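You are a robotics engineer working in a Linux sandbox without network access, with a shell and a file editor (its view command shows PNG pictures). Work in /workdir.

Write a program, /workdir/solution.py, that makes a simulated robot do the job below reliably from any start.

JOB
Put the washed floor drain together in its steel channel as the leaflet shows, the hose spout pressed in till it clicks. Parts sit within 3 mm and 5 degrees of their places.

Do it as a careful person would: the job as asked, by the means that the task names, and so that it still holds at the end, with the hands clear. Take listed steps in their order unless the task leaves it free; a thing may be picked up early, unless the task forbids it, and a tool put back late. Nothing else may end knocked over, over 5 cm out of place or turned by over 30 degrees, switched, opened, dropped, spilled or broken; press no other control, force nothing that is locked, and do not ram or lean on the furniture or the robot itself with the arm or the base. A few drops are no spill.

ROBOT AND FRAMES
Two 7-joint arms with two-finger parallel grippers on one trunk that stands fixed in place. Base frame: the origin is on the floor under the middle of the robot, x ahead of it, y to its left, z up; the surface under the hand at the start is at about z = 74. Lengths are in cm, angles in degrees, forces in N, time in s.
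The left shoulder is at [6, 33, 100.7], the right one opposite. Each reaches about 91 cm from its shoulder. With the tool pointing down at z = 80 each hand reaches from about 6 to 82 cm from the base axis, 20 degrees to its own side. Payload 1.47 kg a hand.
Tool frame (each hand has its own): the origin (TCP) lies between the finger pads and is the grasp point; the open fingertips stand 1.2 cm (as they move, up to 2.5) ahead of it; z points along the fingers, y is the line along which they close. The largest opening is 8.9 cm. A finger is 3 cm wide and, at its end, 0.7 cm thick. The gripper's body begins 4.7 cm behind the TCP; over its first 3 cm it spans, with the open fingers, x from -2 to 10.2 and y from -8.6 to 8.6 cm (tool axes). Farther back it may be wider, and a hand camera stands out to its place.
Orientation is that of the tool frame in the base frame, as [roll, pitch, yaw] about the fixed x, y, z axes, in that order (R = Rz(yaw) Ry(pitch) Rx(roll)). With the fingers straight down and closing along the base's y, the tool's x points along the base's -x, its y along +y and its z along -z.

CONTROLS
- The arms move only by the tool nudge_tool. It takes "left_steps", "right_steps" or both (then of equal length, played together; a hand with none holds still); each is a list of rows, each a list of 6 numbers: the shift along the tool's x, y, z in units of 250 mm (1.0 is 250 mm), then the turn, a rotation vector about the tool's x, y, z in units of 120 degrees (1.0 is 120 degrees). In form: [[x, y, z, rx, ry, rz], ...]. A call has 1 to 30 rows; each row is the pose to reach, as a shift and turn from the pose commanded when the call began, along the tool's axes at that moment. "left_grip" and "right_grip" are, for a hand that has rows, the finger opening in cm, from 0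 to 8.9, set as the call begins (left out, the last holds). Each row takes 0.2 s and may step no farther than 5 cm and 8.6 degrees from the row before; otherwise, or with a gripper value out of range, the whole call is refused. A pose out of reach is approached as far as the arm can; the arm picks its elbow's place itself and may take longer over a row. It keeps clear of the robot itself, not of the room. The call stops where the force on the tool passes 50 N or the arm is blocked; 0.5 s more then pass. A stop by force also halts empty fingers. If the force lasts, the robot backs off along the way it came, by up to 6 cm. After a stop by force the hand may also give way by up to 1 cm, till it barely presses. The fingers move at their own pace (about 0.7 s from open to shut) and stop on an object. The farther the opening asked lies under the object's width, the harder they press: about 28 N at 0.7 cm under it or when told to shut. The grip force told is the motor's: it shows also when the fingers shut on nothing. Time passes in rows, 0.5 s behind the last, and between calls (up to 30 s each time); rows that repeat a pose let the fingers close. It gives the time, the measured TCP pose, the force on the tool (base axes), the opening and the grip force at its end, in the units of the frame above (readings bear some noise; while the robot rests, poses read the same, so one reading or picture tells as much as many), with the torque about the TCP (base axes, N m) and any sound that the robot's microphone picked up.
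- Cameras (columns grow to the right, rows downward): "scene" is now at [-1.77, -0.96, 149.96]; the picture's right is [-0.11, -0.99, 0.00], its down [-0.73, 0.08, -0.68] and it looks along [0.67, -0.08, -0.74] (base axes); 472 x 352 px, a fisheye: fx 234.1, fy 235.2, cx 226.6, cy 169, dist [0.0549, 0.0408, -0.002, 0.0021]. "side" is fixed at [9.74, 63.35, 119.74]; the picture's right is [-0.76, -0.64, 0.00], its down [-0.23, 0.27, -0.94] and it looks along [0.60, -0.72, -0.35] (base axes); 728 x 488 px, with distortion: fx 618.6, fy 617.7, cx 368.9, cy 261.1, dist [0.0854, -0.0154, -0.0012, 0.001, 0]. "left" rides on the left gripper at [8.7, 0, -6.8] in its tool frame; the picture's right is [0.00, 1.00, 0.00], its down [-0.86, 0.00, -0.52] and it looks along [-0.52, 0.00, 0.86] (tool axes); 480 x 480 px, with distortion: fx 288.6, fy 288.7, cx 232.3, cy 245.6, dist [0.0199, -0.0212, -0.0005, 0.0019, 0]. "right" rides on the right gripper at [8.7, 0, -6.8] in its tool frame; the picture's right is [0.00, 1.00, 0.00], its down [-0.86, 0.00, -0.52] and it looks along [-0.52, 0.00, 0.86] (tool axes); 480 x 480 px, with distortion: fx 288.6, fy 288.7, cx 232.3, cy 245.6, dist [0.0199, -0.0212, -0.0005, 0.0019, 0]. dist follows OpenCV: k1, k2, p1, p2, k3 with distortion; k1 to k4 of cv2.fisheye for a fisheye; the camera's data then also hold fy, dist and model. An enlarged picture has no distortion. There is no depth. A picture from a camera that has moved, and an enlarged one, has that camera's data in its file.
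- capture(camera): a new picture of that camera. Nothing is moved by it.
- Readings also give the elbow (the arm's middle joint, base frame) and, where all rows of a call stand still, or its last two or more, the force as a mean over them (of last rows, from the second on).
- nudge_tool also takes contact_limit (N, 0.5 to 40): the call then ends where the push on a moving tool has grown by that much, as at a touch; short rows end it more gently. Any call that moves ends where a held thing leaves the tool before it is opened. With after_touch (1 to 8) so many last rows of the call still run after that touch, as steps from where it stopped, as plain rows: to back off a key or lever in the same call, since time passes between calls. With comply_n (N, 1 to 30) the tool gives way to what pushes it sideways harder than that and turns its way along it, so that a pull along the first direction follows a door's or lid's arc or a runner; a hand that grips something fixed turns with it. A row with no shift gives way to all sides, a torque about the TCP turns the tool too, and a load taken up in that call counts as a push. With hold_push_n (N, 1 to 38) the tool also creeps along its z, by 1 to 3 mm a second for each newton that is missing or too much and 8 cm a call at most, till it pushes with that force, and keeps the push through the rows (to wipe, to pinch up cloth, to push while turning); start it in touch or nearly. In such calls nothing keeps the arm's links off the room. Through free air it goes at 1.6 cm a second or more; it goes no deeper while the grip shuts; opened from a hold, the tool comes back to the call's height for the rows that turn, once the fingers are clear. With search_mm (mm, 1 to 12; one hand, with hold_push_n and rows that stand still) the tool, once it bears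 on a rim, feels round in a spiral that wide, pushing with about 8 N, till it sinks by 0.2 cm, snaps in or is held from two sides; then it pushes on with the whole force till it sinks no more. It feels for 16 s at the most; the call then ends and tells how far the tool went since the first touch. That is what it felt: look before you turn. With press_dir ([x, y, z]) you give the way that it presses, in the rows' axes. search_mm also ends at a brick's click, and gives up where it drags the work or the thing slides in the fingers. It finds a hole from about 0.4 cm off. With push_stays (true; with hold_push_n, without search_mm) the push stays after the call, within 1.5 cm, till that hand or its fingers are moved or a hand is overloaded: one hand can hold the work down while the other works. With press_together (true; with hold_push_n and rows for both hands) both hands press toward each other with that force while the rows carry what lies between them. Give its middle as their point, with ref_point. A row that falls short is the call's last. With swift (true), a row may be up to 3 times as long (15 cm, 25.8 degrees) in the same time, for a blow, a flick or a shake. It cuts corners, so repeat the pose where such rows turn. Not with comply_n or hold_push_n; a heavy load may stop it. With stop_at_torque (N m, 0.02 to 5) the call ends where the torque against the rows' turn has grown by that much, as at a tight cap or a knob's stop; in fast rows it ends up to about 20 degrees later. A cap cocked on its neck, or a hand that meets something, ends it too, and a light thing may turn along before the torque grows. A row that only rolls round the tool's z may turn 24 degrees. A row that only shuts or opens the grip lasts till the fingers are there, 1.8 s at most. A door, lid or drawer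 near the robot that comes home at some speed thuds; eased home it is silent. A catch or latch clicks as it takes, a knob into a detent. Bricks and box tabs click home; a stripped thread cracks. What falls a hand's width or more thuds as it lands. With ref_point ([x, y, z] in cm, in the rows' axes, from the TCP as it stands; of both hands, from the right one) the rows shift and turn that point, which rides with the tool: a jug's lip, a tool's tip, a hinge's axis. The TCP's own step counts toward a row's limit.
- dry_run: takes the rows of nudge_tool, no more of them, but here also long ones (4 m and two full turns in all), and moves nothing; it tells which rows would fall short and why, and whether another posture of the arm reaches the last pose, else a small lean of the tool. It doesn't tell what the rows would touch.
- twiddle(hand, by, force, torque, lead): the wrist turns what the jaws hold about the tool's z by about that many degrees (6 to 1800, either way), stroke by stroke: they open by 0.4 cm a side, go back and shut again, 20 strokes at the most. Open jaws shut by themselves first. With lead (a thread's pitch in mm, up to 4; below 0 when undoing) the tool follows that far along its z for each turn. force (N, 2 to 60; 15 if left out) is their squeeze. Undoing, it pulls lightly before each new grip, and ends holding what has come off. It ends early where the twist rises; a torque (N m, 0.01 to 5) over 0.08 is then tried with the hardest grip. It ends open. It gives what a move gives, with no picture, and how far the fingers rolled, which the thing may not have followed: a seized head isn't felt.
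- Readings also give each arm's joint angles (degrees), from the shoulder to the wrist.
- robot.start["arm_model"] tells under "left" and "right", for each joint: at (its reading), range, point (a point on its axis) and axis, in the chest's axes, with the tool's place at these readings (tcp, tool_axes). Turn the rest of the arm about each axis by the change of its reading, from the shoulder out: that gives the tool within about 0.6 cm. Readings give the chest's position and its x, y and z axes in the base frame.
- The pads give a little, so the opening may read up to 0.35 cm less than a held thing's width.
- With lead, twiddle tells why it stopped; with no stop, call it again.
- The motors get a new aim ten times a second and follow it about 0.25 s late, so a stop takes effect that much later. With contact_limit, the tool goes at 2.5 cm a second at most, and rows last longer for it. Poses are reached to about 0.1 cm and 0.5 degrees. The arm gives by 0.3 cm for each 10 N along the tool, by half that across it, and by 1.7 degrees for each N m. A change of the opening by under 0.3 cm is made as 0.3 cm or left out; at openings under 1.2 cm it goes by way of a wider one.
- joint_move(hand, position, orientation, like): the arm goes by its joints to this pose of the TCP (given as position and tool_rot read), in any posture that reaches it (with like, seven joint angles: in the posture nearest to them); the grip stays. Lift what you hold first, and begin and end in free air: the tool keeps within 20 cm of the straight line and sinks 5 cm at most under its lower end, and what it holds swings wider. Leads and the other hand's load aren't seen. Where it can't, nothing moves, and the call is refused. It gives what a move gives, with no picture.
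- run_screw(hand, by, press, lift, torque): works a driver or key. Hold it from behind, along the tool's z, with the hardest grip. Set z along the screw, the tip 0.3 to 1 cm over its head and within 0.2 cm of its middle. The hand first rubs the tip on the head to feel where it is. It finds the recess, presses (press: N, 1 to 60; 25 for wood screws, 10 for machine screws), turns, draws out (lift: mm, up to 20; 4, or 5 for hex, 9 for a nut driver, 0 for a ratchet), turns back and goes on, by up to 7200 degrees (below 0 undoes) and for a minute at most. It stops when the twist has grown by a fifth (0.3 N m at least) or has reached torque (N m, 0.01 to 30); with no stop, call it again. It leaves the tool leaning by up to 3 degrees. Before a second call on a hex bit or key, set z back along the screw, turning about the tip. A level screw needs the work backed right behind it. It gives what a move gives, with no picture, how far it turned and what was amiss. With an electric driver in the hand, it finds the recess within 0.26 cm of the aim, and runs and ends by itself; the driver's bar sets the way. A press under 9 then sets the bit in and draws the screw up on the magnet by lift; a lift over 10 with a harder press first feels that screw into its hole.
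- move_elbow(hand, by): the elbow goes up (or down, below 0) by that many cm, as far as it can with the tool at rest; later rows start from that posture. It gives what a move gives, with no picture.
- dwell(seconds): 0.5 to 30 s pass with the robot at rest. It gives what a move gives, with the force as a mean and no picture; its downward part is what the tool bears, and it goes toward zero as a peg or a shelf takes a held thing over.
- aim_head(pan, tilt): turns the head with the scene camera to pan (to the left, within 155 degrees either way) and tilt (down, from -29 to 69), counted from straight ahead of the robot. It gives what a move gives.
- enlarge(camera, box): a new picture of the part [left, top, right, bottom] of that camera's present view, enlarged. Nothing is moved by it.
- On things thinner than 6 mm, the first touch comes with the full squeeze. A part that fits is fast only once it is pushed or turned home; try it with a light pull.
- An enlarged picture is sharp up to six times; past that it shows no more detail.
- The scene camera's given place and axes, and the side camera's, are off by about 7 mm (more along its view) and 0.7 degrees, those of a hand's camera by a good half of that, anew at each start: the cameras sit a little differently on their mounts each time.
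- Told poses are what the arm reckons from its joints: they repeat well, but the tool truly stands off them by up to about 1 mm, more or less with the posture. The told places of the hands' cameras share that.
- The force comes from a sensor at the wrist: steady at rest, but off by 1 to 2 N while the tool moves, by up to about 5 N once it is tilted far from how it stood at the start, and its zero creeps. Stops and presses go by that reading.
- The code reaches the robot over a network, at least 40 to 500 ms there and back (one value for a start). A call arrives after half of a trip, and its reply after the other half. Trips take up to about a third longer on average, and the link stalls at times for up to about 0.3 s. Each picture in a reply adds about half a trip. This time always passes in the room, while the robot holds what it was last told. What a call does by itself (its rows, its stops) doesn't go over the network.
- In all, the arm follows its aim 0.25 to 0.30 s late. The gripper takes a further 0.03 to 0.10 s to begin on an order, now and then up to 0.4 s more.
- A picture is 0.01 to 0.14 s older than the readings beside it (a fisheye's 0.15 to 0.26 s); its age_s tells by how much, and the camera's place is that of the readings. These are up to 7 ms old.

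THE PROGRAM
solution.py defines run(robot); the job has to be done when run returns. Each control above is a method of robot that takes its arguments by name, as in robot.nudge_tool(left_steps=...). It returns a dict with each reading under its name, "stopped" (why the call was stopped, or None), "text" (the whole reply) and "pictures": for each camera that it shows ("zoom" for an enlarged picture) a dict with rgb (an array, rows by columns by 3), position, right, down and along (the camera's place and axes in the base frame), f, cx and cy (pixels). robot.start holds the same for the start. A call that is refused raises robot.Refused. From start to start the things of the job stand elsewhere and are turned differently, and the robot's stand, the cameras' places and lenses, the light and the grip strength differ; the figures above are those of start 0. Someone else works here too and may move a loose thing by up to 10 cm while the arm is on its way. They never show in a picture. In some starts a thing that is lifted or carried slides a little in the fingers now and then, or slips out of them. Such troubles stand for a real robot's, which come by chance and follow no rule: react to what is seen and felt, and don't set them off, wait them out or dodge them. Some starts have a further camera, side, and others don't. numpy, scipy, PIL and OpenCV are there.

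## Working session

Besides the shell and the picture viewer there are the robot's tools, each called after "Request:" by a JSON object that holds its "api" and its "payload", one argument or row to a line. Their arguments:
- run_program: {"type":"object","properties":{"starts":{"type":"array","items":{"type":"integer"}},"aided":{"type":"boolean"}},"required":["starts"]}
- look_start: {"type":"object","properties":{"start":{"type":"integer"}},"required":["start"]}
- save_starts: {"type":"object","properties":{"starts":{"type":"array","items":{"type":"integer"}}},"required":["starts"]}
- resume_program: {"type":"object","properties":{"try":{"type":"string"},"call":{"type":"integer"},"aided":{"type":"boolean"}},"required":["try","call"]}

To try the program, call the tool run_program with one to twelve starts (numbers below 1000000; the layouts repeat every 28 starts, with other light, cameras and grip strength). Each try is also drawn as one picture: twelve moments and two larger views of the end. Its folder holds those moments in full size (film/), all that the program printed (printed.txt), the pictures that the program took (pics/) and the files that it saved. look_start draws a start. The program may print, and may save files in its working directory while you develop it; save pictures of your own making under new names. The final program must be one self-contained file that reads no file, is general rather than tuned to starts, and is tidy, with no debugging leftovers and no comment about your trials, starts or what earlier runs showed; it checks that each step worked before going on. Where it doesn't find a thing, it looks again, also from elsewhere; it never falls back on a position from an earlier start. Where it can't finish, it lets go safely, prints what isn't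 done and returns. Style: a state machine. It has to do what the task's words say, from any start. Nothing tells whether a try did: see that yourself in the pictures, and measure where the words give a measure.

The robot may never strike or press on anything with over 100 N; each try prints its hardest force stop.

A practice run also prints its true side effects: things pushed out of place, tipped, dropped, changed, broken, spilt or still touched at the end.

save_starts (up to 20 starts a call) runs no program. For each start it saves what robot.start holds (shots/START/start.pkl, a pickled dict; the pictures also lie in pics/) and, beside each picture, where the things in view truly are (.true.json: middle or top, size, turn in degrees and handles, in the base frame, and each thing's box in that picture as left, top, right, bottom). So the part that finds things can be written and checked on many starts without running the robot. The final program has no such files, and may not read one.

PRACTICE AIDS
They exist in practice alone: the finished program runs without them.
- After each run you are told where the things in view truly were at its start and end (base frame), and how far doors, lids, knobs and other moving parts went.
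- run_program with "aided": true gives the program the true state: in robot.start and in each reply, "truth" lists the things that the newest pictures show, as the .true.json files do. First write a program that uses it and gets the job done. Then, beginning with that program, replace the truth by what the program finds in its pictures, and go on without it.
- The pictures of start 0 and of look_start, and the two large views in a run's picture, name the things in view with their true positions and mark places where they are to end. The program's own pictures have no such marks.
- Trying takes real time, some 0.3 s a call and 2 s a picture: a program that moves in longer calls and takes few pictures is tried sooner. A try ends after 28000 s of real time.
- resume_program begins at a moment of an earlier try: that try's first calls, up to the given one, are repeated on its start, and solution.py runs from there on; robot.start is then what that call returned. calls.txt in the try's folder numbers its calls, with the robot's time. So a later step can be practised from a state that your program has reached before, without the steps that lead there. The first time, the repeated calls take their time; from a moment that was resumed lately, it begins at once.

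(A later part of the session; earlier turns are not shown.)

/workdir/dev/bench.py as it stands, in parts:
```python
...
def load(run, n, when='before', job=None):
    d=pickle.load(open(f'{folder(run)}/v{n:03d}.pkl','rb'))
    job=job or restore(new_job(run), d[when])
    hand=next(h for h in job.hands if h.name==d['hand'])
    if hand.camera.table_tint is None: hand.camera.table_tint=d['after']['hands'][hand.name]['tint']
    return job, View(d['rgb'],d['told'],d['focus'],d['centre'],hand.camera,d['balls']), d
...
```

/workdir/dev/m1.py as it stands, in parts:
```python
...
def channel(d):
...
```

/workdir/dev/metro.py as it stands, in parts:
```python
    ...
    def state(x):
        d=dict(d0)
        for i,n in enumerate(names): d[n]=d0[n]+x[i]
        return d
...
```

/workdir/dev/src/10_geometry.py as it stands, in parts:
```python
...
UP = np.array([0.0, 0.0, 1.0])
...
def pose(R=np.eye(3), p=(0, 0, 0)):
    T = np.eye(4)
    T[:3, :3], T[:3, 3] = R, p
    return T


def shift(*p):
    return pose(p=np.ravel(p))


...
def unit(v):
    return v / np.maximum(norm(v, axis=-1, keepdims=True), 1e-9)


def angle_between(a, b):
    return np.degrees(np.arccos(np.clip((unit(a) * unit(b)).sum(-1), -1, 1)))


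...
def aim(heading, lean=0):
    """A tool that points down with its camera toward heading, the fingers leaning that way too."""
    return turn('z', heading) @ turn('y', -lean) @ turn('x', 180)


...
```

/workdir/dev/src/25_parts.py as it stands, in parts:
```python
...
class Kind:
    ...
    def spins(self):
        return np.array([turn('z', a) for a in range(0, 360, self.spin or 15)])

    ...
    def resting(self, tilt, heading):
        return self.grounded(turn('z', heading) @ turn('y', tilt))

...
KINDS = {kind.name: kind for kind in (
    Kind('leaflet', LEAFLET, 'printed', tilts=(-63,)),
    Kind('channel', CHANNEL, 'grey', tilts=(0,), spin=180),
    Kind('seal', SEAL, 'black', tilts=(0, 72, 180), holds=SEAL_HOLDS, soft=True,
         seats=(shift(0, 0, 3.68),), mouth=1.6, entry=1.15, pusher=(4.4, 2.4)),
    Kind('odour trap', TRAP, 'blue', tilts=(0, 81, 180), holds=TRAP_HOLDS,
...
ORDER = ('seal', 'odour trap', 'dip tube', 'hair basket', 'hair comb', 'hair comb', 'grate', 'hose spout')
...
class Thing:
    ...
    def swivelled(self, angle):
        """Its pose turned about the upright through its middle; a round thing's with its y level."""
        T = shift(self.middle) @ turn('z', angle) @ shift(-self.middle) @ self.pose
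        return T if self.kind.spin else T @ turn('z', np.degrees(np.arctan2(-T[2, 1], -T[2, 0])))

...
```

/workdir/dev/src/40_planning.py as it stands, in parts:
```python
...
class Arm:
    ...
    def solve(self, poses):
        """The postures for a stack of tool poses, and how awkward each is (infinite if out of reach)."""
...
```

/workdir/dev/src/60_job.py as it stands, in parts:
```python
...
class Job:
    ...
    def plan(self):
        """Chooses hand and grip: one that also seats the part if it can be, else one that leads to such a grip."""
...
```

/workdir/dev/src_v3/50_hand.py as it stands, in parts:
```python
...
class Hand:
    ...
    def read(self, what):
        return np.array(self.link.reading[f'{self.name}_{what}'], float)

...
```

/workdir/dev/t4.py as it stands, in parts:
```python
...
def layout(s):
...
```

```bash
cd /workdir && cat dev/src/25_parts.py; cat dev/src/20_gripper.py
```

```text
# ---------------------------------------------------------------- the parts and how to hold them

@dataclass
class Hold:
    """A place to pinch a part: the pads close along frame's y onto its origin; lean 0 comes down frame's z."""
    frame: np.ndarray
    width: float
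    leans: tuple = range(-165, 181, 15)
    final: bool = False
    cost: float = 0
    margin: float = 0.25        # what the pads' edges have to keep from the rest of the part
    depths: tuple = (1.4, 1, 0.7, 0.45, 0.25)
    asides: tuple = (0, -0.7, 0.7, -1.15, 1.15)


@dataclass
class Grip:
    """The tool's pose in a part's frame, with the part's width there; a final grip may bring it to its seat."""
    pose: np.ndarray
    width: float
    final: bool = False
    cost: float = 0
    swivel: float = 0           # by how much the closing fingers turn the part on the spot

    @property
    def opening(self):
        return min(WIDEST, self.width + 1.8 + abs(self.swivel) / 14)


def distinct(grips, count, usable=lambda grip: True):
    """The first few usable grips that differ from each other."""
    chosen = []
    for grip in grips:
        if len(chosen) == count:
            break
        if all((apart(grip.pose, other.pose) > (1.2, 10)).any() for other in chosen) and usable(grip):
            chosen.append(grip)
    return chosen


@dataclass(eq=False)
class Kind:
    name: str
    shape: Shape
    colour: str
    tilts: tuple                # the tilts at which it can lie on a level surface
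    spin: int = 0               # the turn about z that leaves it alike; 0 if it is round
    seats: tuple = ()           # its poses in the finished drain, in the channel's frame
    holds: tuple = ()
    mouth: float = 0            # how far above its seat it first meets its guide
    entry: float = 0            # how far above its seat the fingers may let go of it
    pusher: tuple = None        # the opening and the height at which the fingertips can push it home
    clicks: bool = False
    soft: bool = False          # it squashes and falls out if it is gripped from outside
    swivels: tuple = (0,)

    @cached_property
    def spins(self):
        return np.array([turn('z', a) for a in range(0, 360, self.spin or 15)])

    def grounded(self, T):
        """The pose in which, turned like T, it touches the ground with its middle over the origin."""
        return shift(*-put(T, self.shape.middle)[:2], -put(T, self.shape.cloud)[:, 2].min()) @ T

    def resting(self, tilt, heading):
        return self.grounded(turn('z', heading) @ turn('y', tilt))

    @cached_property
    def rests(self):
        """For each tilt, its resting poses at all headings."""
        step = 20 if self.shape.radius < 5 else 7.5
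        return [[self.resting(tilt, heading) for heading in np.arange(0, 360 if tilt % 180 else self.spin or 1, step)]
                for tilt in self.tilts]

    @cached_property
    def tumbles(self):
        """Its poses for all the ways in which it may have fallen among other things, in groups."""
        if self.spin:
            rolls = range(0, 181, 45) if len(self.tilts) > 1 else (0, 15, 30, 48)
            return [[turn('z', heading) @ turn('x', pitch) @ turn('y', roll) @ shift(-self.shape.middle)
                     for heading, pitch in product(range(0, 360, 10), (-22, 0, 22))] for roll in rolls]
        return [[turn('z', heading) @ turn('y', tilt) @ shift(-self.shape.middle)
                 for heading in np.arange(0, 360, 20 / max(np.sin(np.radians(tilt)), 0.05))]
                for tilt in range(0, 181, 18)]

    @cached_property
    def grips(self):
        """All grips that its holds allow, the firmest first."""
        grips = []
        for hold in self.holds:
            for lean, depth, aside in product(hold.leans, hold.depths, hold.asides):
                T = hold.frame @ aim(0, lean) @ shift(aside, 0, depth - fingertip(hold.width))
                final = hold.final and abs(lean) <= 50
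                cost = hold.cost + 0.5 * (1.4 - depth) + 0.5 * aside ** 2 + final * (abs(lean) / 30) ** 1.5
                balls = placed(gripper(hold.width), T)
                if (pad_margin(put(inv(T), self.shape.cloud), hold.width) >= hold.margin
                        and self.shape.room(balls[:, :3], balls[:, 3], 0.1).min() > -0.15):
                    swivels = (0,) if aside else self.swivels
                    grips += [Grip(T, hold.width, final, cost + abs(a) / 15, a) for a in swivels]
        return sorted(grips, key=lambda grip: grip.cost)


TOP = (0, -8, 8, -15, 15, -22, 22, -30, 30, 38, 45, 50)
FLANK = tuple(s * a for s in SIDES for a in range(60, 181, 15))
FOOT = tuple(180 + a for a in TOP)
ACROSS, ON_EDGE = turn('z', 90), turn('x', 90) @ turn('y', 90)

SEAL_HOLDS = (
    *[Hold(shift(0, s * 2.18, 1.9), 1.4, TOP, final=True, margin=-1, asides=(0,)) for s in SIDES],
    *[Hold(shift(0, s * 1.93, 0.4), 0.9, FOOT, margin=-1, asides=(0,)) for s in SIDES],
    Hold(shift(2.2, 0, 1.2) @ ON_EDGE, 2.4, range(-30, 31, 15), cost=1))
TRAP_HOLDS = (
    Hold(shift(0, 0, 4.9), 5.4, TOP + FLANK, final=True),
    Hold(shift(0, 0, 2), 4.1, FLANK),
    Hold(shift(0, 0, 0.8), 4.1, FOOT))
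TUBE_HOLDS = (
    Hold(shift(0, 0, 4.45), 5.2, TOP + FLANK, final=True),
    Hold(shift(0, 0, 0.7), 2.4, FLANK))
BASKET_HOLDS = (
    Hold(shift(0, 0, 1.35), 5.4, TOP + FLANK, final=True),
    Hold(shift(0, 0, 2.25), 1.4, TOP, final=True, cost=0.8))
COMB_HOLDS = (
    Hold(shift(0, 0, 1.7) @ ACROSS, 1.4, TOP + (60,), final=True),
    *[Hold(shift(0, 0, 1.5) @ turn('y', a) @ ACROSS, 1.4, TOP, cost=2 + abs(a) / 10) for a in (-22, -12, 12, 22)],
    Hold(shift(0, 5.1, 0.8) @ ACROSS, 1.4, TOP + FOOT, cost=1),
    *[Hold(shift(0, y, 0.2) @ ACROSS, 1.4, FOOT, cost=2, depths=(1, 0.5)) for y in (0, 3.3)],
    *[Hold(shift(0, y, width / 2) @ ON_EDGE, width, TOP, cost=cost, depths=(1, 0.55, 0.25), margin=0.1)
      for y, width, cost in ((-5.1, 2.05, 1), (5.1, 2.05, 1), (-3.3, 1.95, 2), (3.3, 1.95, 2), (0, 2.25, 2))])
GRATE_HOLDS = tuple(Hold(shift(0, 0, 1.4) @ turn('z', a), 4, TOP, final=True) for a in range(0, 180, 15))
SPOUT_HOLDS = (
    Hold(shift(0, 0, 1.65), 4.2, TOP[:5], final=True, depths=(0.3,)),
    Hold(shift(0, 0, 1.55), 4.2, FLANK, depths=(1.4, 1, 0.7), asides=(0, -0.7, 0.7)),
    Hold(shift(0, 0, 0.45), 2.9, FLANK + (-96, 96), cost=1.5, margin=0.3, depths=(1.4, 1)))

KINDS = {kind.name: kind for kind in (
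    Kind('leaflet', LEAFLET, 'printed', tilts=(-63,)),
    Kind('channel', CHANNEL, 'grey', tilts=(0,), spin=180),
    Kind('seal', SEAL, 'black', tilts=(0, 72, 180), holds=SEAL_HOLDS, soft=True,
         seats=(shift(0, 0, 3.68),), mouth=1.6, entry=1.15, pusher=(4.4, 2.4)),
    Kind('odour trap', TRAP, 'blue', tilts=(0, 81, 180), holds=TRAP_HOLDS,
         seats=(shift(0, 0, 1.68),), mouth=4.4, entry=0.8, pusher=(3.9, 5.26)),
    Kind('dip tube', TUBE, 'grey', tilts=(0, 71, 180), holds=TUBE_HOLDS,
         seats=(shift(0, 0, 2.94),), mouth=4, entry=0.9, pusher=(3.6, 4.8)),
    Kind('hair basket', BASKET, 'green', tilts=(0, 90, 156, 180), holds=BASKET_HOLDS,
         seats=(shift(0, 0, 6.99),), mouth=0.75),
    Kind('hair comb', COMB, 'yellow', tilts=(0, 90, 180), spin=180, holds=COMB_HOLDS, swivels=(0, -20, 20, -38, 38),
         seats=(shift(-8.8, 0, 7.47), shift(8.8, 0, 7.47)), mouth=3.2),
    Kind('grate', GRATE, 'grey', tilts=(0,), spin=180, holds=GRATE_HOLDS,
         seats=(shift(0, 0, 10.07),), mouth=0.7),
    Kind('hose spout', SPOUT, 'grey', tilts=(0, 58, 104, 180), holds=SPOUT_HOLDS,
         seats=(shift(0, 0, 10.8),), mouth=1.2, entry=0.4, pusher=(3.3, 2.1), clicks=True),
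)}
ORDER = ('seal', 'odour trap', 'dip tube', 'hair basket', 'hair comb', 'hair comb', 'grate', 'hose spout')


@dataclass(eq=False)
class Thing:
    kind: Kind
    pose: np.ndarray = None
    seat: np.ndarray = None     # its place in the channel's frame, once one is taken
    done: bool = False

    @property
    def shape(self):
        return self.kind.shape

    @property
    def middle(self):
        return put(self.pose, self.shape.middle)

    @property
    def top(self):
        """A few points that lie over its upper parts, level with its highest."""
        points = put(self.pose, self.shape.sparse)
        points = points[points[:, 2] >= np.percentile(points[:, 2], 75) - 0.01]
        points[:, 2] = put(self.pose, self.shape.cloud)[:, 2].max()
        return points[::len(points) // 50 + 1]

    def swivelled(self, angle):
        """Its pose turned about the upright through its middle; a round thing's with its y level."""
        T = shift(self.middle) @ turn('z', angle) @ shift(-self.middle) @ self.pose
        return T if self.kind.spin else T @ turn('z', np.degrees(np.arctan2(-T[2, 1], -T[2, 0])))

    def pinches(self):
        """Grips for when none of its own holds can be had: wherever two upright pads meet it squarely as it lies."""
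        T, shape, grips = self.swivelled(0), self.shape, []
        spots = put(T, shape.middle + np.outer((0, -0.65, 0.65), shape.half * (shape.half == shape.half.max())))
        for spot, heading, lean, depth in product(spots, range(0, 360, 15), range(-36, 61, 12), (1.4, 0.7)):
            tips = inv(T) @ shift(spot) @ turn('z', heading_of(T @ ACROSS)) @ aim(heading, lean) @ shift(0, 0, depth)
            points = put(inv(tips), shape.cloud)
            points = points[(np.abs(points[:, 0]) < 1.55) & (points[:, 2] < 0)]
            if len(points):
                ends, width = (points[:, 1].min(), points[:, 1].max()), np.ptp(points[:, 1])
                points = points[(np.abs(points[:, 0]) < 1.2) & (points[:, 2] < -0.35)]
                contacts = [points[np.abs(points[:, 1] - end) < 0.08, ::2] for end in ends]
                if 1.2 < width < 7.6 and cdist(*contacts).min(initial=np.inf) < 0.3 * width:
                    cost = 5.4 - depth + 20 * self.kind.soft
                    grips.append(Grip(tips @ shift(0, np.mean(ends), -fingertip(width)), width, cost=cost))
        return sorted(grips, key=lambda grip: grip.cost)

    def swept(self, way):
        """The points that it passes through when it is slid along this way, as balls."""
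        return dots(np.concatenate([put(shift(p) @ self.pose, self.shape.sparse) for p in steps(0 * way, way, 1)[2:]]))

    def overlaps(self, other):
        points = put(inv(other.pose) @ self.pose, self.shape.sparse)
        return (other.shape.room(points, np.zeros(len(points)), 1) < 0.3).mean() > 0.1


# ---------------------------------------------------------------- the gripper

WIDEST = 8.9


def fingertip(width):
    """How far the fingertips stand ahead of the tool's origin at this opening."""
    return np.sqrt(30.25 - (width / 2 - 0.9) ** 2) - 3


@lru_cache(None)
def gripper(width):
    """The gripper, its camera and the wrist as balls (x, y, z, radius) in the tool's frame."""
    tip, half = fingertip(width), width / 2
    elbow = np.interp(width, (0, 5.8, 8.9), (4.2, 6.7, 7.7)), np.interp(width, (0, 5.8, 8.9), (-4, -5.4, -6.8))
    rods = [((0.5, 0, -9), (0, 0, -14), 3.4), ((0, 0, -15), (0, 0, -26), 4.1), ((3.5, 0, -13), (8, 0, -9), 1),
            ((-4.3, -1, -9.5), (-4.3, 1, -9.5), 1.7), ((-4.3, -1, -11), (-4.3, 1, -11), 1.7),
            ((8.7, 0, -7.7), (8.7, 0, -9), 2.1), ((0.5, -3.3, -8.5), (0.5, 3.3, -8.5), 2.9)]
    rods += [((x, -4.4, -5.5), (x, 4.4, -5.5), 1) for x in (-1.3, 0.5, 2.3)]
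    for s in SIDES:
        pad, backing = s * (half + 0.33), s * (half + 0.87)
        rods += [((x, pad, tip - 0.34), (x, pad, tip - 3.8), 0.33) for x in (-1.2, -0.6, 0, 0.6, 1.2)]
        rods += [((-1.25, s * (half + y), tip - 0.12), (1.25, s * (half + y), tip - 0.12), 0.12) for y in (0.12, 0.54)]
        rods += [((x, backing, tip - 1), (x, backing, tip - 3.8), 0.43) for x in (-0.4, 0.4)]
        rods += [((x, s * (half + 0.8), tip - 4.5), (x, s * elbow[0], elbow[1]), 0.85) for x in (-0.6, 0.6)]
    return np.array([(*p, r) for a, b, r in rods for p in steps(a, b, max(r, 0.5))])


def fingertips(heading, lean, width):
    """The tool's pose in which the fingertips bear on a level surface at the origin."""
    return aim(heading, lean) @ shift(1.15 * bool(lean), 0, -fingertip(width))


def pad_margin(points, width):
    """How far the pads, closed to this width, could be off before their edges met one of these points."""
    x, y, z = np.abs(points[:, 0]), np.abs(points[:, 1]) - width / 2, points[:, 2] - fingertip(width)
    margin = np.hypot(np.maximum(x - 1.15, 0), np.maximum(z + 0.4, 0)) - 0.4
    return margin[(y > 0.12) & (y < 0.8)].min(initial=np.inf)


def sweep(*widths):
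    return np.vstack([gripper(round(width, 1)) for width in widths])


def dots(points, radius=0):
    return np.c_[points, np.full(len(points), radius)]


def placed(balls, T):
    """Balls carried along to pose T, or to each of a stack of poses."""
    centres = put(T, balls[:, :3])
    return np.concatenate([centres, np.broadcast_to(balls[:, 3:], centres.shape[:-1] + (1,))], -1)


def gap(a, b):
    return (cdist(a[:, :3], b[:, :3]) - a[:, 3:] - b[:, 3]).min()
```

```bash
cd /workdir && cat > dev/t10.py <<'EOF'
exec(open('/workdir/dev/t4.py').read().split("if __name__")[0])
job=layout(19); p=job.part=job.parts[0]; h=job.hands[0]
seen={}
for g in p.kind.grips:
    if g.pose[2,2]<0 and abs(g.pose[2,1])<0.1:
        lean=round(angle_between(g.pose[:3,2],-UP))
        poses=p.swivelled(0)@p.kind.spins@g.pose
        q,c=h.arm.solve(poses)
        r=norm(poses[:,:2,3]-h.arm.shoulder[:2],axis=1)
        out=(poses[:,:2,2]*unit(p.middle-h.arm.shoulder)[:2]).sum(1)
        i=out.argmax()
        if lean>=30: print(lean,g.width,g.pose[:3,3],'cost %.1f'%g.cost,'reach',np.isfinite(c).sum(),'r %.1f'%r[i],q[i].round(0))
for lean in range(30,75,5):
    for z in (75.5,77,80,88):
        rs=np.arange(70,92,0.1); P=np.array([shift(6+r,33,z)@aim(0,lean) for r in rs]); c=h.arm.solve(P)[1]
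        print('lean',lean,'z',z,'%.1f'%rs[np.isfinite(c)].max(),end=' | ')
    print()
print(pickle.load(open('/workdir/shots/19/start.pkl','rb'))['arm_model']['left']['range'])
EOF
python dev/t10.py; grep -h -i -A6 leaflet shots/19/pics/*.true.json | head -40
```

```text
30 1.4 [ 0.55 -2.18  2.85] cost 1.0 reach 0 r 86.0 [ 14.  85.   0.  23.   4.  42. 172.]
30 1.4 [-0.55 -2.18  2.85] cost 1.0 reach 0 r 85.8 [17. 85.  0. 23.  2. 42. -4.]
30 1.4 [0.55 2.18 2.85] cost 1.0 reach 0 r 85.8 [ 17.  85.   0.  23.   2.  42. 176.]
30 1.4 [-0.55  2.18  2.85] cost 1.0 reach 0 r 86.0 [14. 85.  0. 23.  4. 42. -8.]
30 1.4 [ 0.75 -2.18  3.2 ] cost 1.2 reach 0 r 85.9 [ 14.  85.   0.  23.   4.  42. 172.]
30 1.4 [-0.75 -2.18  3.2 ] cost 1.2 reach 0 r 85.6 [17. 85.  0. 23.  2. 42. -4.]
30 1.4 [0.75 2.18 3.2 ] cost 1.2 reach 0 r 85.6 [ 17.  85.   0.  23.   2.  42. 176.]
30 1.4 [-0.75  2.18  3.2 ] cost 1.2 reach 0 r 85.9 [14. 85.  0. 23.  4. 42. -8.]
30 1.4 [ 1.02 -2.18  3.67] cost 1.5 reach 0 r 85.6 [ 14.  84.   0.  23.   4.  43. 172.]
30 1.4 [-1.02 -2.18  3.67] cost 1.5 reach 0 r 85.3 [17. 85.  0. 23.  2. 43. -4.]
30 1.4 [1.02 2.18 3.67] cost 1.5 reach 0 r 85.3 [ 17.  85.   0.  23.   2.  43. 176.]
30 1.4 [-1.02  2.18  3.67] cost 1.5 reach 0 r 85.6 [14. 84.  0. 23.  4. 43. -8.]
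lean 30 z 75.5 82.9 | lean 30 z 77 83.1 | lean 30 z 80 83.3 | lean 30 z 88 83.2 | 
lean 35 z 75.5 84.1 | lean 35 z 77 84.3 | lean 35 z 80 84.6 | lean 35 z 88 84.7 | 
lean 40 z 75.5 85.1 | lean 40 z 77 85.4 | lean 40 z 80 85.8 | lean 40 z 88 86.1 | 
lean 45 z 75.5 85.9 | lean 45 z 77 86.2 | lean 45 z 80 86.7 | lean 45 z 88 87.2 | Traceback (most recent call last):
  File "/workdir/dev/t10.py", line 16, in <module>
    print('lean',lean,'z',z,'%.1f'%rs[np.isfinite(c)].max(),end=' | ')
                                   ~~~~~~~~~~~~~~~~~~~~~~^^
    return umr_maximum(a, axis, None, out, keepdims, initial, where)
ValueError: zero-size array to reduction operation maximum which has no identity
```

Request:
{"api": "look_start", "payload": {
  "start": 19
}}

```text
clock: 0.0
left_position: [37.35, 11.69, 114.97]
left_tool_rot: [180.0, 0.0, -180.0]
left_contact_force: [0.0, 0.0, 0.0]
left_moment: [0.0, 0.0, 0.0]
left_width: 8.88
left_grip_force: 0.0
left_joint angles: [39.8, -17.0, -4.4, 104.2, -1.3, 92.8, -144.5]
left_elbow: [3.5, 35.61, 130.32]
right_position: [31.13, -64.21, 110.55]
right_tool_rot: [179.9, 0.0, 180.0]
right_contact_force: [0.0, 0.0, 0.0]
right_moment: [0.0, 0.0, 0.0]
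right_width: 8.88
right_grip_force: 0.1
right_joint angles: [-22.8, -16.2, -23.7, 109.3, -6.4, 85.7, 134.9]
right_elbow: [1.9, -33.62, 130.2]
chest position: [0.01, 0.02, 100.7]
chest axes: [[1.0, 0.0, 0.0], [0.0, 1.0, 0.0], [0.0, 0.0, 1.0]]
head pan, tilt: [1.5, 55.6]
pictures: runs/038_start19/pics/000_scene.png, runs/038_start19/pics/000_right.png, runs/038_start19/pics/000_left.png, runs/038_start19/pics/000_side.png
```

View /workdir/runs/038_start19/pics/000_side.png

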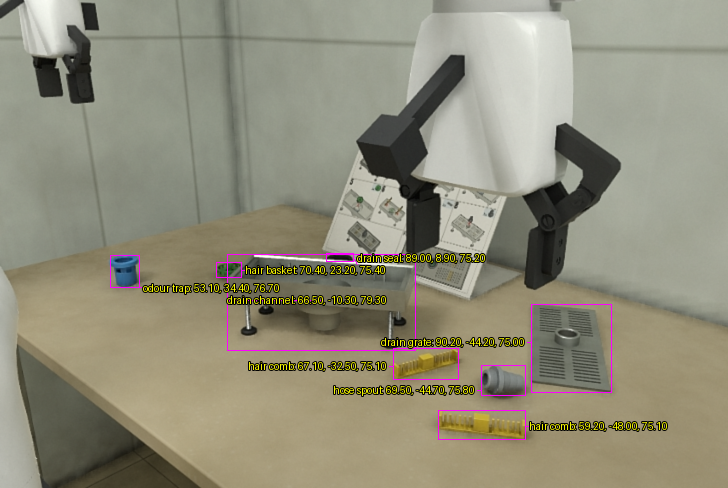

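```bash
cd /workdir && cat shots/19/pics/000_scene.true.json | head -c 1500; echo; ls runs/036_start19/pics | sed -n 1,30p; cat dev/src/10_geometry.py | sed -n 1,250p
```

```text
{"time_s": 0.0, "things": [{"name": "drain channel", "centre": [66.5, -10.3, 79.3], "size": [30.0, 12.0, 10.7], "yaw": 122.0, "tilt": 0, "foot_top_z": [74.0, 84.7], "box": [217, 97, 295, 155]}, {"name": "drain seal", "centre": [89.0, 8.9, 75.2], "size": [5.8, 5.8, 2.4], "yaw": -95.0, "tilt": 0, "foot_top_z": [74.0, 76.4], "box": [208, 94, 220, 104]}, {"name": "odour trap", "centre": [53.1, 34.4, 76.7], "size": [5.4, 5.4, 5.3], "yaw": -66.0, "tilt": 0, "foot_top_z": [74.0, 79.3], "box": [138, 144, 153, 161]}, {"name": "dip tube", "centre": [73.0, 10.1, 76.4], "size": [5.2, 5.2, 4.8], "yaw": -79.0, "tilt": 0, "foot_top_z": [74.0, 78.8], "box": [203, 112, 215, 125]}, {"name": "hair basket", "centre": [70.4, 23.2, 75.4], "size": [5.4, 5.4, 2.7], "yaw": 112.0, "tilt": 0, "foot_top_z": [74.0, 76.7], "box": [173, 120, 186, 131]}, {"name": "hair comb", "centre": [67.1, -32.5, 75.1], "size": [1.4, 11.1, 2.3], "yaw": 71.0, "tilt": 0, "foot_top_z": [74.0, 76.3], "box": [299, 123, 308, 144]}, {"name": "hair comb", "centre": [59.2, -48.0, 75.1], "size": [1.4, 11.1, 2.3], "yaw": 32.0, "tilt": 0, "foot_top_z": [74.0, 76.3], "box": [329, 140, 348, 156]}, {"name": "drain grate", "centre": [90.2, -44.2, 75.0], "size": [29.0, 11.0, 2.0], "yaw": -151.0, "tilt": 0, "foot_top_z": [74.0, 76.0], "box": [290, 84, 342, 125]}, {"name": "hose spout", "centre": [69.5, -44.7, 75.8], "size": [4.2, 4.2, 5.7], "yaw": -34.0, "tilt": 104, "foot_top_z": [73.1, 78.5], "box": [322, 124, 332, 135]}]}
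000_left.json
000_left.png
000_right.json
000_right.png
000_scene.json
000_scene.png
000_side.json
000_side.png
007_zoom.json
007_zoom.png
013_zoom.json
013_zoom.png
023_zoom.json
023_zoom.png
027_zoom.json
027_zoom.png
031_zoom.json
031_zoom.png
035_zoom.json
035_zoom.png
040_zoom.json
040_zoom.png
044_zoom.json
044_zoom.png
051_zoom.json
051_zoom.png
058_zoom.json
058_zoom.png
060_zoom.json
060_zoom.png
"""Puts the floor drain together: seal, odour trap, dip tube, hair basket, two combs, grate, spout.

Every thing is known by its shape. The hand cameras find it, a planner chooses hand and grip, and a
state machine takes each part through find, pick, (hand over,) seat, check and press.
Lengths are in cm, angles in degrees, forces in N; a pose is a 4 x 4 matrix.
"""
import re
from dataclasses import dataclass, field, replace
from enum import Enum, auto
from functools import cached_property, lru_cache, partial
from itertools import product

import cv2
import numpy as np
from numpy.linalg import inv, norm
from scipy.optimize import least_squares
from scipy.spatial import cKDTree
from scipy.spatial.distance import cdist
from scipy.spatial.transform import Rotation

# ---------------------------------------------------------------- geometry

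UP = np.array([0.0, 0.0, 1.0])
SIDES = (-1, 1)


def pose(R=np.eye(3), p=(0, 0, 0)):
    T = np.eye(4)
    T[:3, :3], T[:3, 3] = R, p
    return T


def shift(*p):
    return pose(p=np.ravel(p))


def turn(axis, angle):
    return pose(Rotation.from_euler(axis, angle, degrees=True).as_matrix())


def twist(v):
    """The pose that shifts by v[:3] and turns by the rotation vector v[3:] (radians)."""
    return pose(Rotation.from_rotvec(v[3:]).as_matrix(), v[:3])


def put(T, points):
    """Points in the frame that T is given in; T may be a stack of poses."""
    points = np.asarray(points, float)
    origin = T[..., :3, 3] if points.ndim == 1 else T[..., None, :3, 3]
    return points @ np.swapaxes(T[..., :3, :3], -1, -2) + origin


def unit(v):
    return v / np.maximum(norm(v, axis=-1, keepdims=True), 1e-9)


def angle_between(a, b):
    return np.degrees(np.arccos(np.clip((unit(a) * unit(b)).sum(-1), -1, 1)))


def rotation_vector(A, B):
    """The turn from pose A to pose B, in degrees about A's axes."""
    return Rotation.from_matrix(A[:3, :3].T @ B[:3, :3]).as_rotvec(degrees=True)


def apart(A, B):
    """The distance and the angle between two poses."""
    return np.array([norm(A[:3, 3] - B[:3, 3]), norm(rotation_vector(A, B))])


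def heading_of(T):
    return np.degrees(np.arctan2(T[1, 0], T[0, 0]))


def flattened(T):
    """A pose with its tilt taken out."""
    return shift(T[:3, 3]) @ turn('z', heading_of(T))


def line(A, B, step, angle):
    """Poses on the straight way from A to B, at most step and angle apart; A is left out."""
    move, spin = B[:3, 3] - A[:3, 3], np.radians(rotation_vector(A, B))
    count = int((apart(A, B) / (step, angle)).max()) + 1
    return [shift(move * t) @ A @ twist(np.r_[0, 0, 0, spin * t]) for t in np.arange(1, count + 1) / count]


@lru_cache(None)
def aim(heading, lean=0):
    """A tool that points down with its camera toward heading, the fingers leaning that way too."""
    return turn('z', heading) @ turn('y', -lean) @ turn('x', 180)


def steps(a, b, spacing):
    return np.linspace(a, b, int(np.ceil(np.max(np.abs(np.subtract(b, a))) / spacing)) + 1)


# ---------------------------------------------------------------- shapes

def block(x, y, z0, z1, at=(0, 0), bore=0):
    return at[0] - x, at[1] - y, z0, at[0] + x, at[1] + y, z1, bore


def rectangle(x, y, z, at=(0, 0)):
    corners = [(at[0] + a * x, at[1] + b * y, z) for a, b in ((-1, -1), (1, -1), (1, 1), (-1, 1))]
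    return list(zip(corners, corners[1:] + corners[:1]))


def uprights(x, y, z0, z1, at=(0, 0)):
    return [(a, (*a[:2], z1)) for a, _ in rectangle(x, y, z0, at)]


class Shape:
    """A body made of a (radius, height) profile turned about z and of blocks.

    lines are its straight edges; echoes are the shifts along x at which these nearly match themselves.
    """

    def __init__(self, profile=(), blocks=(), lines=(), spacing=0.25, echoes=()):
        self.echoes = echoes
        profile = np.array(profile, float).reshape(-1, 2)
        self.segments = np.c_[profile[:-1], profile[1:]]
        self.blocks = np.array(blocks, float).reshape(-1, 7)
        self.cloud = np.vstack(list(self._surface(spacing)))
        self.tree = cKDTree(self.cloud)
        self.middle, self.half = (self.cloud.min(0) + self.cloud.max(0)) / 2, np.ptp(self.cloud, axis=0) / 2
        self.radius = norm(self.cloud - self.middle, axis=1).max()
        self.sparse = self.cloud[np.unique(np.round(self.cloud / 0.8), axis=0, return_index=True)[1]]
        a = np.radians(np.arange(0, 360, 7.5))
        edges = [(np.c_[r * np.cos(a), r * np.sin(a), z + 0 * a], np.c_[-np.sin(a), np.cos(a), 0 * a])
                 for r, z in np.unique(profile, axis=0) if r > 0]
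        edges += [self._line(*ends, 1.75 * spacing) for ends in np.array(lines, float)]
        self.edges = [np.vstack(column) for column in zip(*edges)]

    def _surface(self, spacing):
        for r0, z0, r1, z1 in self.segments:
            for r, z in steps((r0, z0), (r1, z1), spacing):
                a = np.linspace(0, 2 * np.pi, int(2 * np.pi * r / spacing) + 1, endpoint=False)
                yield np.c_[r * np.cos(a), r * np.sin(a), z + 0 * a]
        for b in self.blocks:
            grid = np.stack(np.meshgrid(*[steps(b[i], b[i + 3], spacing) for i in range(3)]), -1).reshape(-1, 3)
            yield grid[((grid == b[:3]) | (grid == b[3:6])).any(1) & (norm(grid[:, :2], axis=1) >= b[6])]

    @staticmethod
    def _line(a, b, spacing):
        n = max(2, int(norm(b - a) / spacing))
        return a + (np.arange(n)[:, None] + 0.5) / n * (b - a), np.tile(unit(b - a), (n, 1))

    def outline(self, eye):
        """The edge points that show from eye, with their tangents."""
        edges = [self.edges]
        for r0, z0, r1, z1 in self.segments:
            if z1 - z0 > 0.35:
                grazing = (r0 + (r1 - r0) / (z1 - z0) * (eye[2] - z0)) / max(norm(eye[:2]), 1e-6)
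                for side in SIDES if abs(grazing) < 1 else ():
                    a = np.arctan2(eye[1], eye[0]) + side * np.arccos(grazing)
                    ends = np.array([(r * np.cos(a), r * np.sin(a), z) for r, z in ((r0, z0), (r1, z1))])
                    edges.append(self._line(*ends, 0.25))
        points, tangents = (np.vstack(column) for column in zip(*edges))
        shown = self.cast(eye, unit(points - eye)) > norm(points - eye, axis=1) - 0.08
        return points[shown], tangents[shown]

    def room(self, centres, radii, limit):
        """How far each ball stays from the surface, told up to limit."""
        room = np.full(radii.shape, float(limit))
        near = (np.abs(centres - self.middle) - self.half).max(-1) < radii + limit
        for group in (near & (radii < 1.05), near & (radii >= 1.05)):
            if group.any():
                distance = self.tree.query(centres[group], distance_upper_bound=radii[group].max() + limit, eps=0.03)[0]
                room[group] = np.minimum(distance - radii[group], limit)
        return room

    def cast(self, eye, rays):
        """How far each ray from eye goes till it meets the body."""
        (x, y, z), (u, v, w) = eye, rays.T[..., None]
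        r0, z0, r1, z1 = self.segments.T
        flat = np.abs(z1 - z0) < 1e-3
        with np.errstate(all='ignore'):
            t = (z0[flat] - z) / w
            r = np.hypot(x + t * u, y + t * v)
            hits = [np.where((r - r0[flat]) * (r - r1[flat]) <= 0, t, -1)]
            slope = ((r1 - r0) / (z1 - z0))[~flat]
            r = r0[~flat] + slope * (z - z0[~flat])
            a, b, c = u * u + v * v - (slope * w) ** 2, x * u + y * v - r * slope * w, x * x + y * y - r * r
            for side in SIDES:
                t = (side * np.sqrt(b * b - a * c) - b) / a
                hits.append(np.where((z + t * w - z0[~flat]) * (z + t * w - z1[~flat]) <= 0, t, -1))
            near, far = -np.inf, np.inf
            for i, d in enumerate((u, v, w)):
                t0, t1 = (self.blocks[:, i] - eye[i]) / d, (self.blocks[:, i + 3] - eye[i]) / d
                near, far = np.maximum(near, np.minimum(t0, t1)), np.minimum(far, np.maximum(t0, t1))
            hits.append(np.where((near < far) & (np.hypot(x + near * u, y + near * v) >= self.blocks[:, 6]), near, -1))
        hits = np.hstack(hits)
        return np.where(hits > 0, hits, np.inf).min(1)


def channel_shape():
    lines = (rectangle(15, 6, 10.65) + rectangle(15, 6, 7.05) + uprights(15, 6, 7.05, 10.65)
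             + rectangle(14.85, 5.85, 10.65) + rectangle(14.6, 5.6, 10.35) + rectangle(13.75, 5.6, 7.45))
    blocks = [block(15, 6, 7.05, 7.45, bore=4.8)]
    for s in SIDES:
        blocks += [block(15, 0.075, 7.05, 10.65, (0, s * 5.925)), block(15, 0.2, 7.05, 10.35, (0, s * 5.8)),
                   block(0.075, 6, 7.05, 10.65, (s * 14.925, 0)), block(0.2, 6, 7.05, 10.35, (s * 14.8, 0)),
                   block(0.625, 6, 7.05, 9.95, (s * 14.375, 0))]
        lines += [((s * x, -5.6, 9.95), (s * x, 5.6, 9.95)) for x in (13.75, 14.6)]
    for s, t in product(SIDES, SIDES):
        blocks += [block(0.4, 0.4, 0, 7.05, (s * 12.5, t * 4.7)), block(1.15, 1.15, 0, 0.8, (s * 12.5, t * 4.7))]
        for side in SIDES:
            inner, outer = s * 8.8 + side * 0.745, s * 8.8 + side * 1.03
            lines += [((inner, t * 5.1, 7.45), (inner, t * 5.1, 9.35)), ((outer, t * 5.1, 7.45), (outer, t * 5.1, 9.6))]
    sump = [(2.85, 4.85), (2.85, 0.75), (2.45, 0.75), (2.45, 5.1), (2.6, 5.25), (4.8, 5.25), (4.8, 7.45)]
    return Shape([(5.2, 7.05), (5.2, 4.85)] + sump, blocks, lines)


def comb_shape():
    blocks = [block(0.7, 5.55, 0, 0.28), block(0.7, 1, 0, 2.25)]
    lines = (rectangle(0.7, 5.55, 0) + uprights(0.7, 5.55, 0, 2.05)
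             + rectangle(0.7, 1, 2.25) + uprights(0.7, 1, 0.28, 2.25))
    for s in SIDES:
        blocks.append(block(0.7, 0.175, 0, 2.05, (0, s * 5.375)))
        lines += rectangle(0.7, 0.175, 2.05, (0, s * 5.375))
        for x in (-0.7, 0.7):
            lines += [((x, s, 0.28), (x, s * 5.2, 0.28)), ((x, s * 5.2, 0.28), (x, s * 5.2, 2.05))]
        blocks += [block(0.13, 0.13, 0, 1.95, (0, s * (1.5 + 0.64 * i))) for i in range(6)]
    return Shape((), blocks, lines)


def grate_shape():
    lines = rectangle(14.52, 5.52, 0.3) + rectangle(14.52, 5.52, 0)
    for s, t, i, edge in product(SIDES, SIDES, range(10), (-0.21, 0.21)):
        x = s * (3.2 + 1.05 * i) + edge
        lines.append(((x, t * 1.7, 0.3), (x, t * 3.2, 0.3)))
    collar = [(2, 0.3), (2, 1.9), (1.9, 2), (1.65, 2), (1.5, 1.85), (1.5, 0)]
    return Shape(collar, [block(14.52, 5.52, 0, 0.3, bore=1.5)], lines, echoes=(-2.1, -1.05, 1.05, 2.1))


CHANNEL, COMB, GRATE = channel_shape(), comb_shape(), grate_shape()
SEAL = Shape([(2.1, 0), (2.3, 0), (2.4, 0.1), (2.4, 1.6), (2.9, 1.6), (2.9, 2.3), (2.8, 2.4), (2.3, 2.4), (2.1, 2.2),
              (2.1, 0)])
TRAP = Shape([(0, 0), (1.9, 0), (2.05, 0.15), (2.05, 4.4), (2.7, 4.4), (2.7, 5.16), (2.6, 5.26), (1.96, 5.26),
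              (1.76, 5.06), (1.76, 0.3), (0, 0.3)])
TUBE = Shape([(0.9, 0), (1.2, 0), (1.2, 2.3), (1.7, 3.2), (1.7, 4), (2.6, 4), (2.6, 4.7), (2.5, 4.8), (1.7, 4.8),
              (1.5, 4.6), (1.5, 3.2), (0.9, 2.3), (0.9, 0)])
BASKET = Shape([(0, 0), (1.45, 0), (1.45, 0.75), (2.7, 0.75), (2.7, 1.8), (2.46, 1.8), (2.46, 0.93), (1.2, 0.93),
                (1.2, 0.2), (0.38, 0.2), (0.38, 1.72), (0.7, 1.72), (0.7, 2.6), (0.6, 2.7), (0, 2.7)])
SPOUT = Shape([(0.9, 0), (1.3, 0), (1.45, 0.15), (1.45, 1.2), (2.1, 1.2), (2.1, 1.9), (1.9, 2.1), (1.55, 2.1),
               (1.45, 3.3), (1.3, 4.5), (1.15, 5.7), (0.9, 5.7), (0.9, 0)])
LEAFLET = Shape((), [block(14.85, 21, -0.3, 0)], rectangle(14.85, 21, 0), spacing=0.6)
```

```bash
cd /workdir && cat > dev/t11.py <<'EOF'
exec(open('/workdir/dev/t4.py').read().split("if __name__")[0])
# each part alone, far ahead of the left shoulder
names=sys.argv[1].split(',')
for name in names:
    kind=KINDS[name]
    for tilt in kind.tilts[:1] if name!='hose spout' else (104,):
      for heading in (range(0,180,30) if kind.spin else (0,) if tilt%180==0 else range(0,360,45)):
        line='%-11s tilt %3d head %3d'%(name,tilt,heading)
        for r in (76,79,82,84,85.5,87):
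            job=layout(22); job.leaflet.pose=None
            for p in job.parts: p.pose=None
            job.channel.pose=shift(55,-5,74)
            i=ORDER.index(name); p=job.part=job.parts[i]
            for d in job.parts[:i]:
                d.seat=d.kind.seats[0] if d is not job.parts[5] else d.kind.seats[1]; d.pose=job.channel.pose@d.seat; d.done=True
            p.pose=shift(6+r,33,74)@kind.resting(tilt,heading)
            try:
                job.plan(); m=job.move; line+=' | %s %4.1f'%(m.state.name[:4],m.cost)
            except Trouble: line+=' | NONE     '
        print(line,flush=True)
EOF
(python dev/t11.py "seal,odour trap,dip tube,hair basket,hair comb" > /tmp/a.txt &  python dev/t11.py "hose spout,grate" > /tmp/b.txt; wait); cat /tmp/a.txt /tmp/b.txt
```

```text
seal        tilt   0 head   0 | PICK  1.2 | PICK  1.8 | PICK  3.3 | PICK  5.0 | NONE      | NONE     
odour trap  tilt   0 head   0 | PICK  1.4 | PICK  1.8 | PICK  2.7 | PICK  4.1 | PICK  5.2 | PICK  7.5
dip tube    tilt   0 head   0 | PICK  1.3 | PICK  1.7 | PICK  2.5 | PICK  3.7 | PICK  4.3 | PICK  6.0
hair basket tilt   0 head   0 | PICK  1.3 | PICK  1.9 | PICK  2.8 | PICK  4.0 | PICK  4.7 | PICK  6.9
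hair comb   tilt   0 head   0 | PICK  4.6 | PICK  6.3 | NONE      | NONE      | NONE      | NONE     
hair comb   tilt   0 head  30 | PICK  2.8 | PICK  3.7 | PICK  5.4 | PICK  6.2 | PICK  7.4 | NONE     
hair comb   tilt   0 head  60 | PICK  1.3 | PICK  2.0 | PICK  3.2 | PICK  4.4 | PICK  5.6 | PICK  7.0
hair comb   tilt   0 head  90 | PICK  1.1 | PICK  1.6 | PICK  2.4 | PICK  3.6 | PICK  4.1 | PICK  5.8
hair comb   tilt   0 head 120 | PICK  1.3 | PICK  2.0 | PICK  3.2 | PICK  4.4 | PICK  5.6 | PICK  7.0
hair comb   tilt   0 head 150 | PICK  2.8 | PICK  3.7 | PICK  5.4 | PICK  6.2 | PICK  7.4 | NONE     
hose spout  tilt 104 head   0 | PICK  5.9 | PICK  6.1 | PICK  6.2 | PICK  6.8 | PICK  7.1 | PICK 11.7
hose spout  tilt 104 head  45 | PICK  5.8 | PICK  6.3 | PICK  6.7 | PICK  8.1 | PICK 10.2 | PICK 12.9
hose spout  tilt 104 head  90 | PICK  6.1 | PICK  9.2 | PICK 10.8 | PICK 11.5 | PICK 11.5 | PICK 12.8
hose spout  tilt 104 head 135 | PICK  5.9 | PICK  6.4 | PICK  7.2 | PICK 12.0 | PICK 13.4 | NONE     
hose spout  tilt 104 head 180 | PICK  6.6 | PICK 10.3 | PICK 14.3 | PICK 15.0 | PICK 15.5 | NONE     
hose spout  tilt 104 head 225 | PICK  5.9 | PICK  6.4 | PICK  7.2 | PICK 11.7 | PICK 13.1 | NONE     
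hose spout  tilt 104 head 270 | PICK  6.1 | PICK  8.9 | PICK 10.2 | PICK 11.1 | PICK 11.2 | PICK 12.4
hose spout  tilt 104 head 315 | PICK  5.8 | PICK  6.3 | PICK  6.7 | PICK  8.1 | PICK 10.2 | PICK 12.7
grate       tilt   0 head   0 | PICK  1.1 | PICK  1.7 | PICK  2.6 | PICK  4.1 | PICK  5.3 | PICK  6.5
grate       tilt   0 head  30 | PICK  1.2 | PICK  2.0 | PICK  3.3 | PICK  5.1 | PICK  6.6 | PICK 13.3
grate       tilt   0 head  60 | PICK  1.1 | PICK  1.8 | PICK  2.8 | PICK  4.3 | PICK  5.6 | PICK 13.3
grate       tilt   0 head  90 | PICK  1.2 | PICK  1.7 | PICK  2.5 | PICK  4.0 | PICK  5.1 | PICK  6.3
grate       tilt   0 head 120 | PICK  1.3 | PICK  1.8 | PICK  2.6 | PICK  4.0 | PICK  5.1 | PICK  6.3
grate       tilt   0 head 150 | PICK  1.2 | PICK  1.7 | PICK  2.6 | PICK  4.0 | PICK  5.1 | PICK  6.3
```

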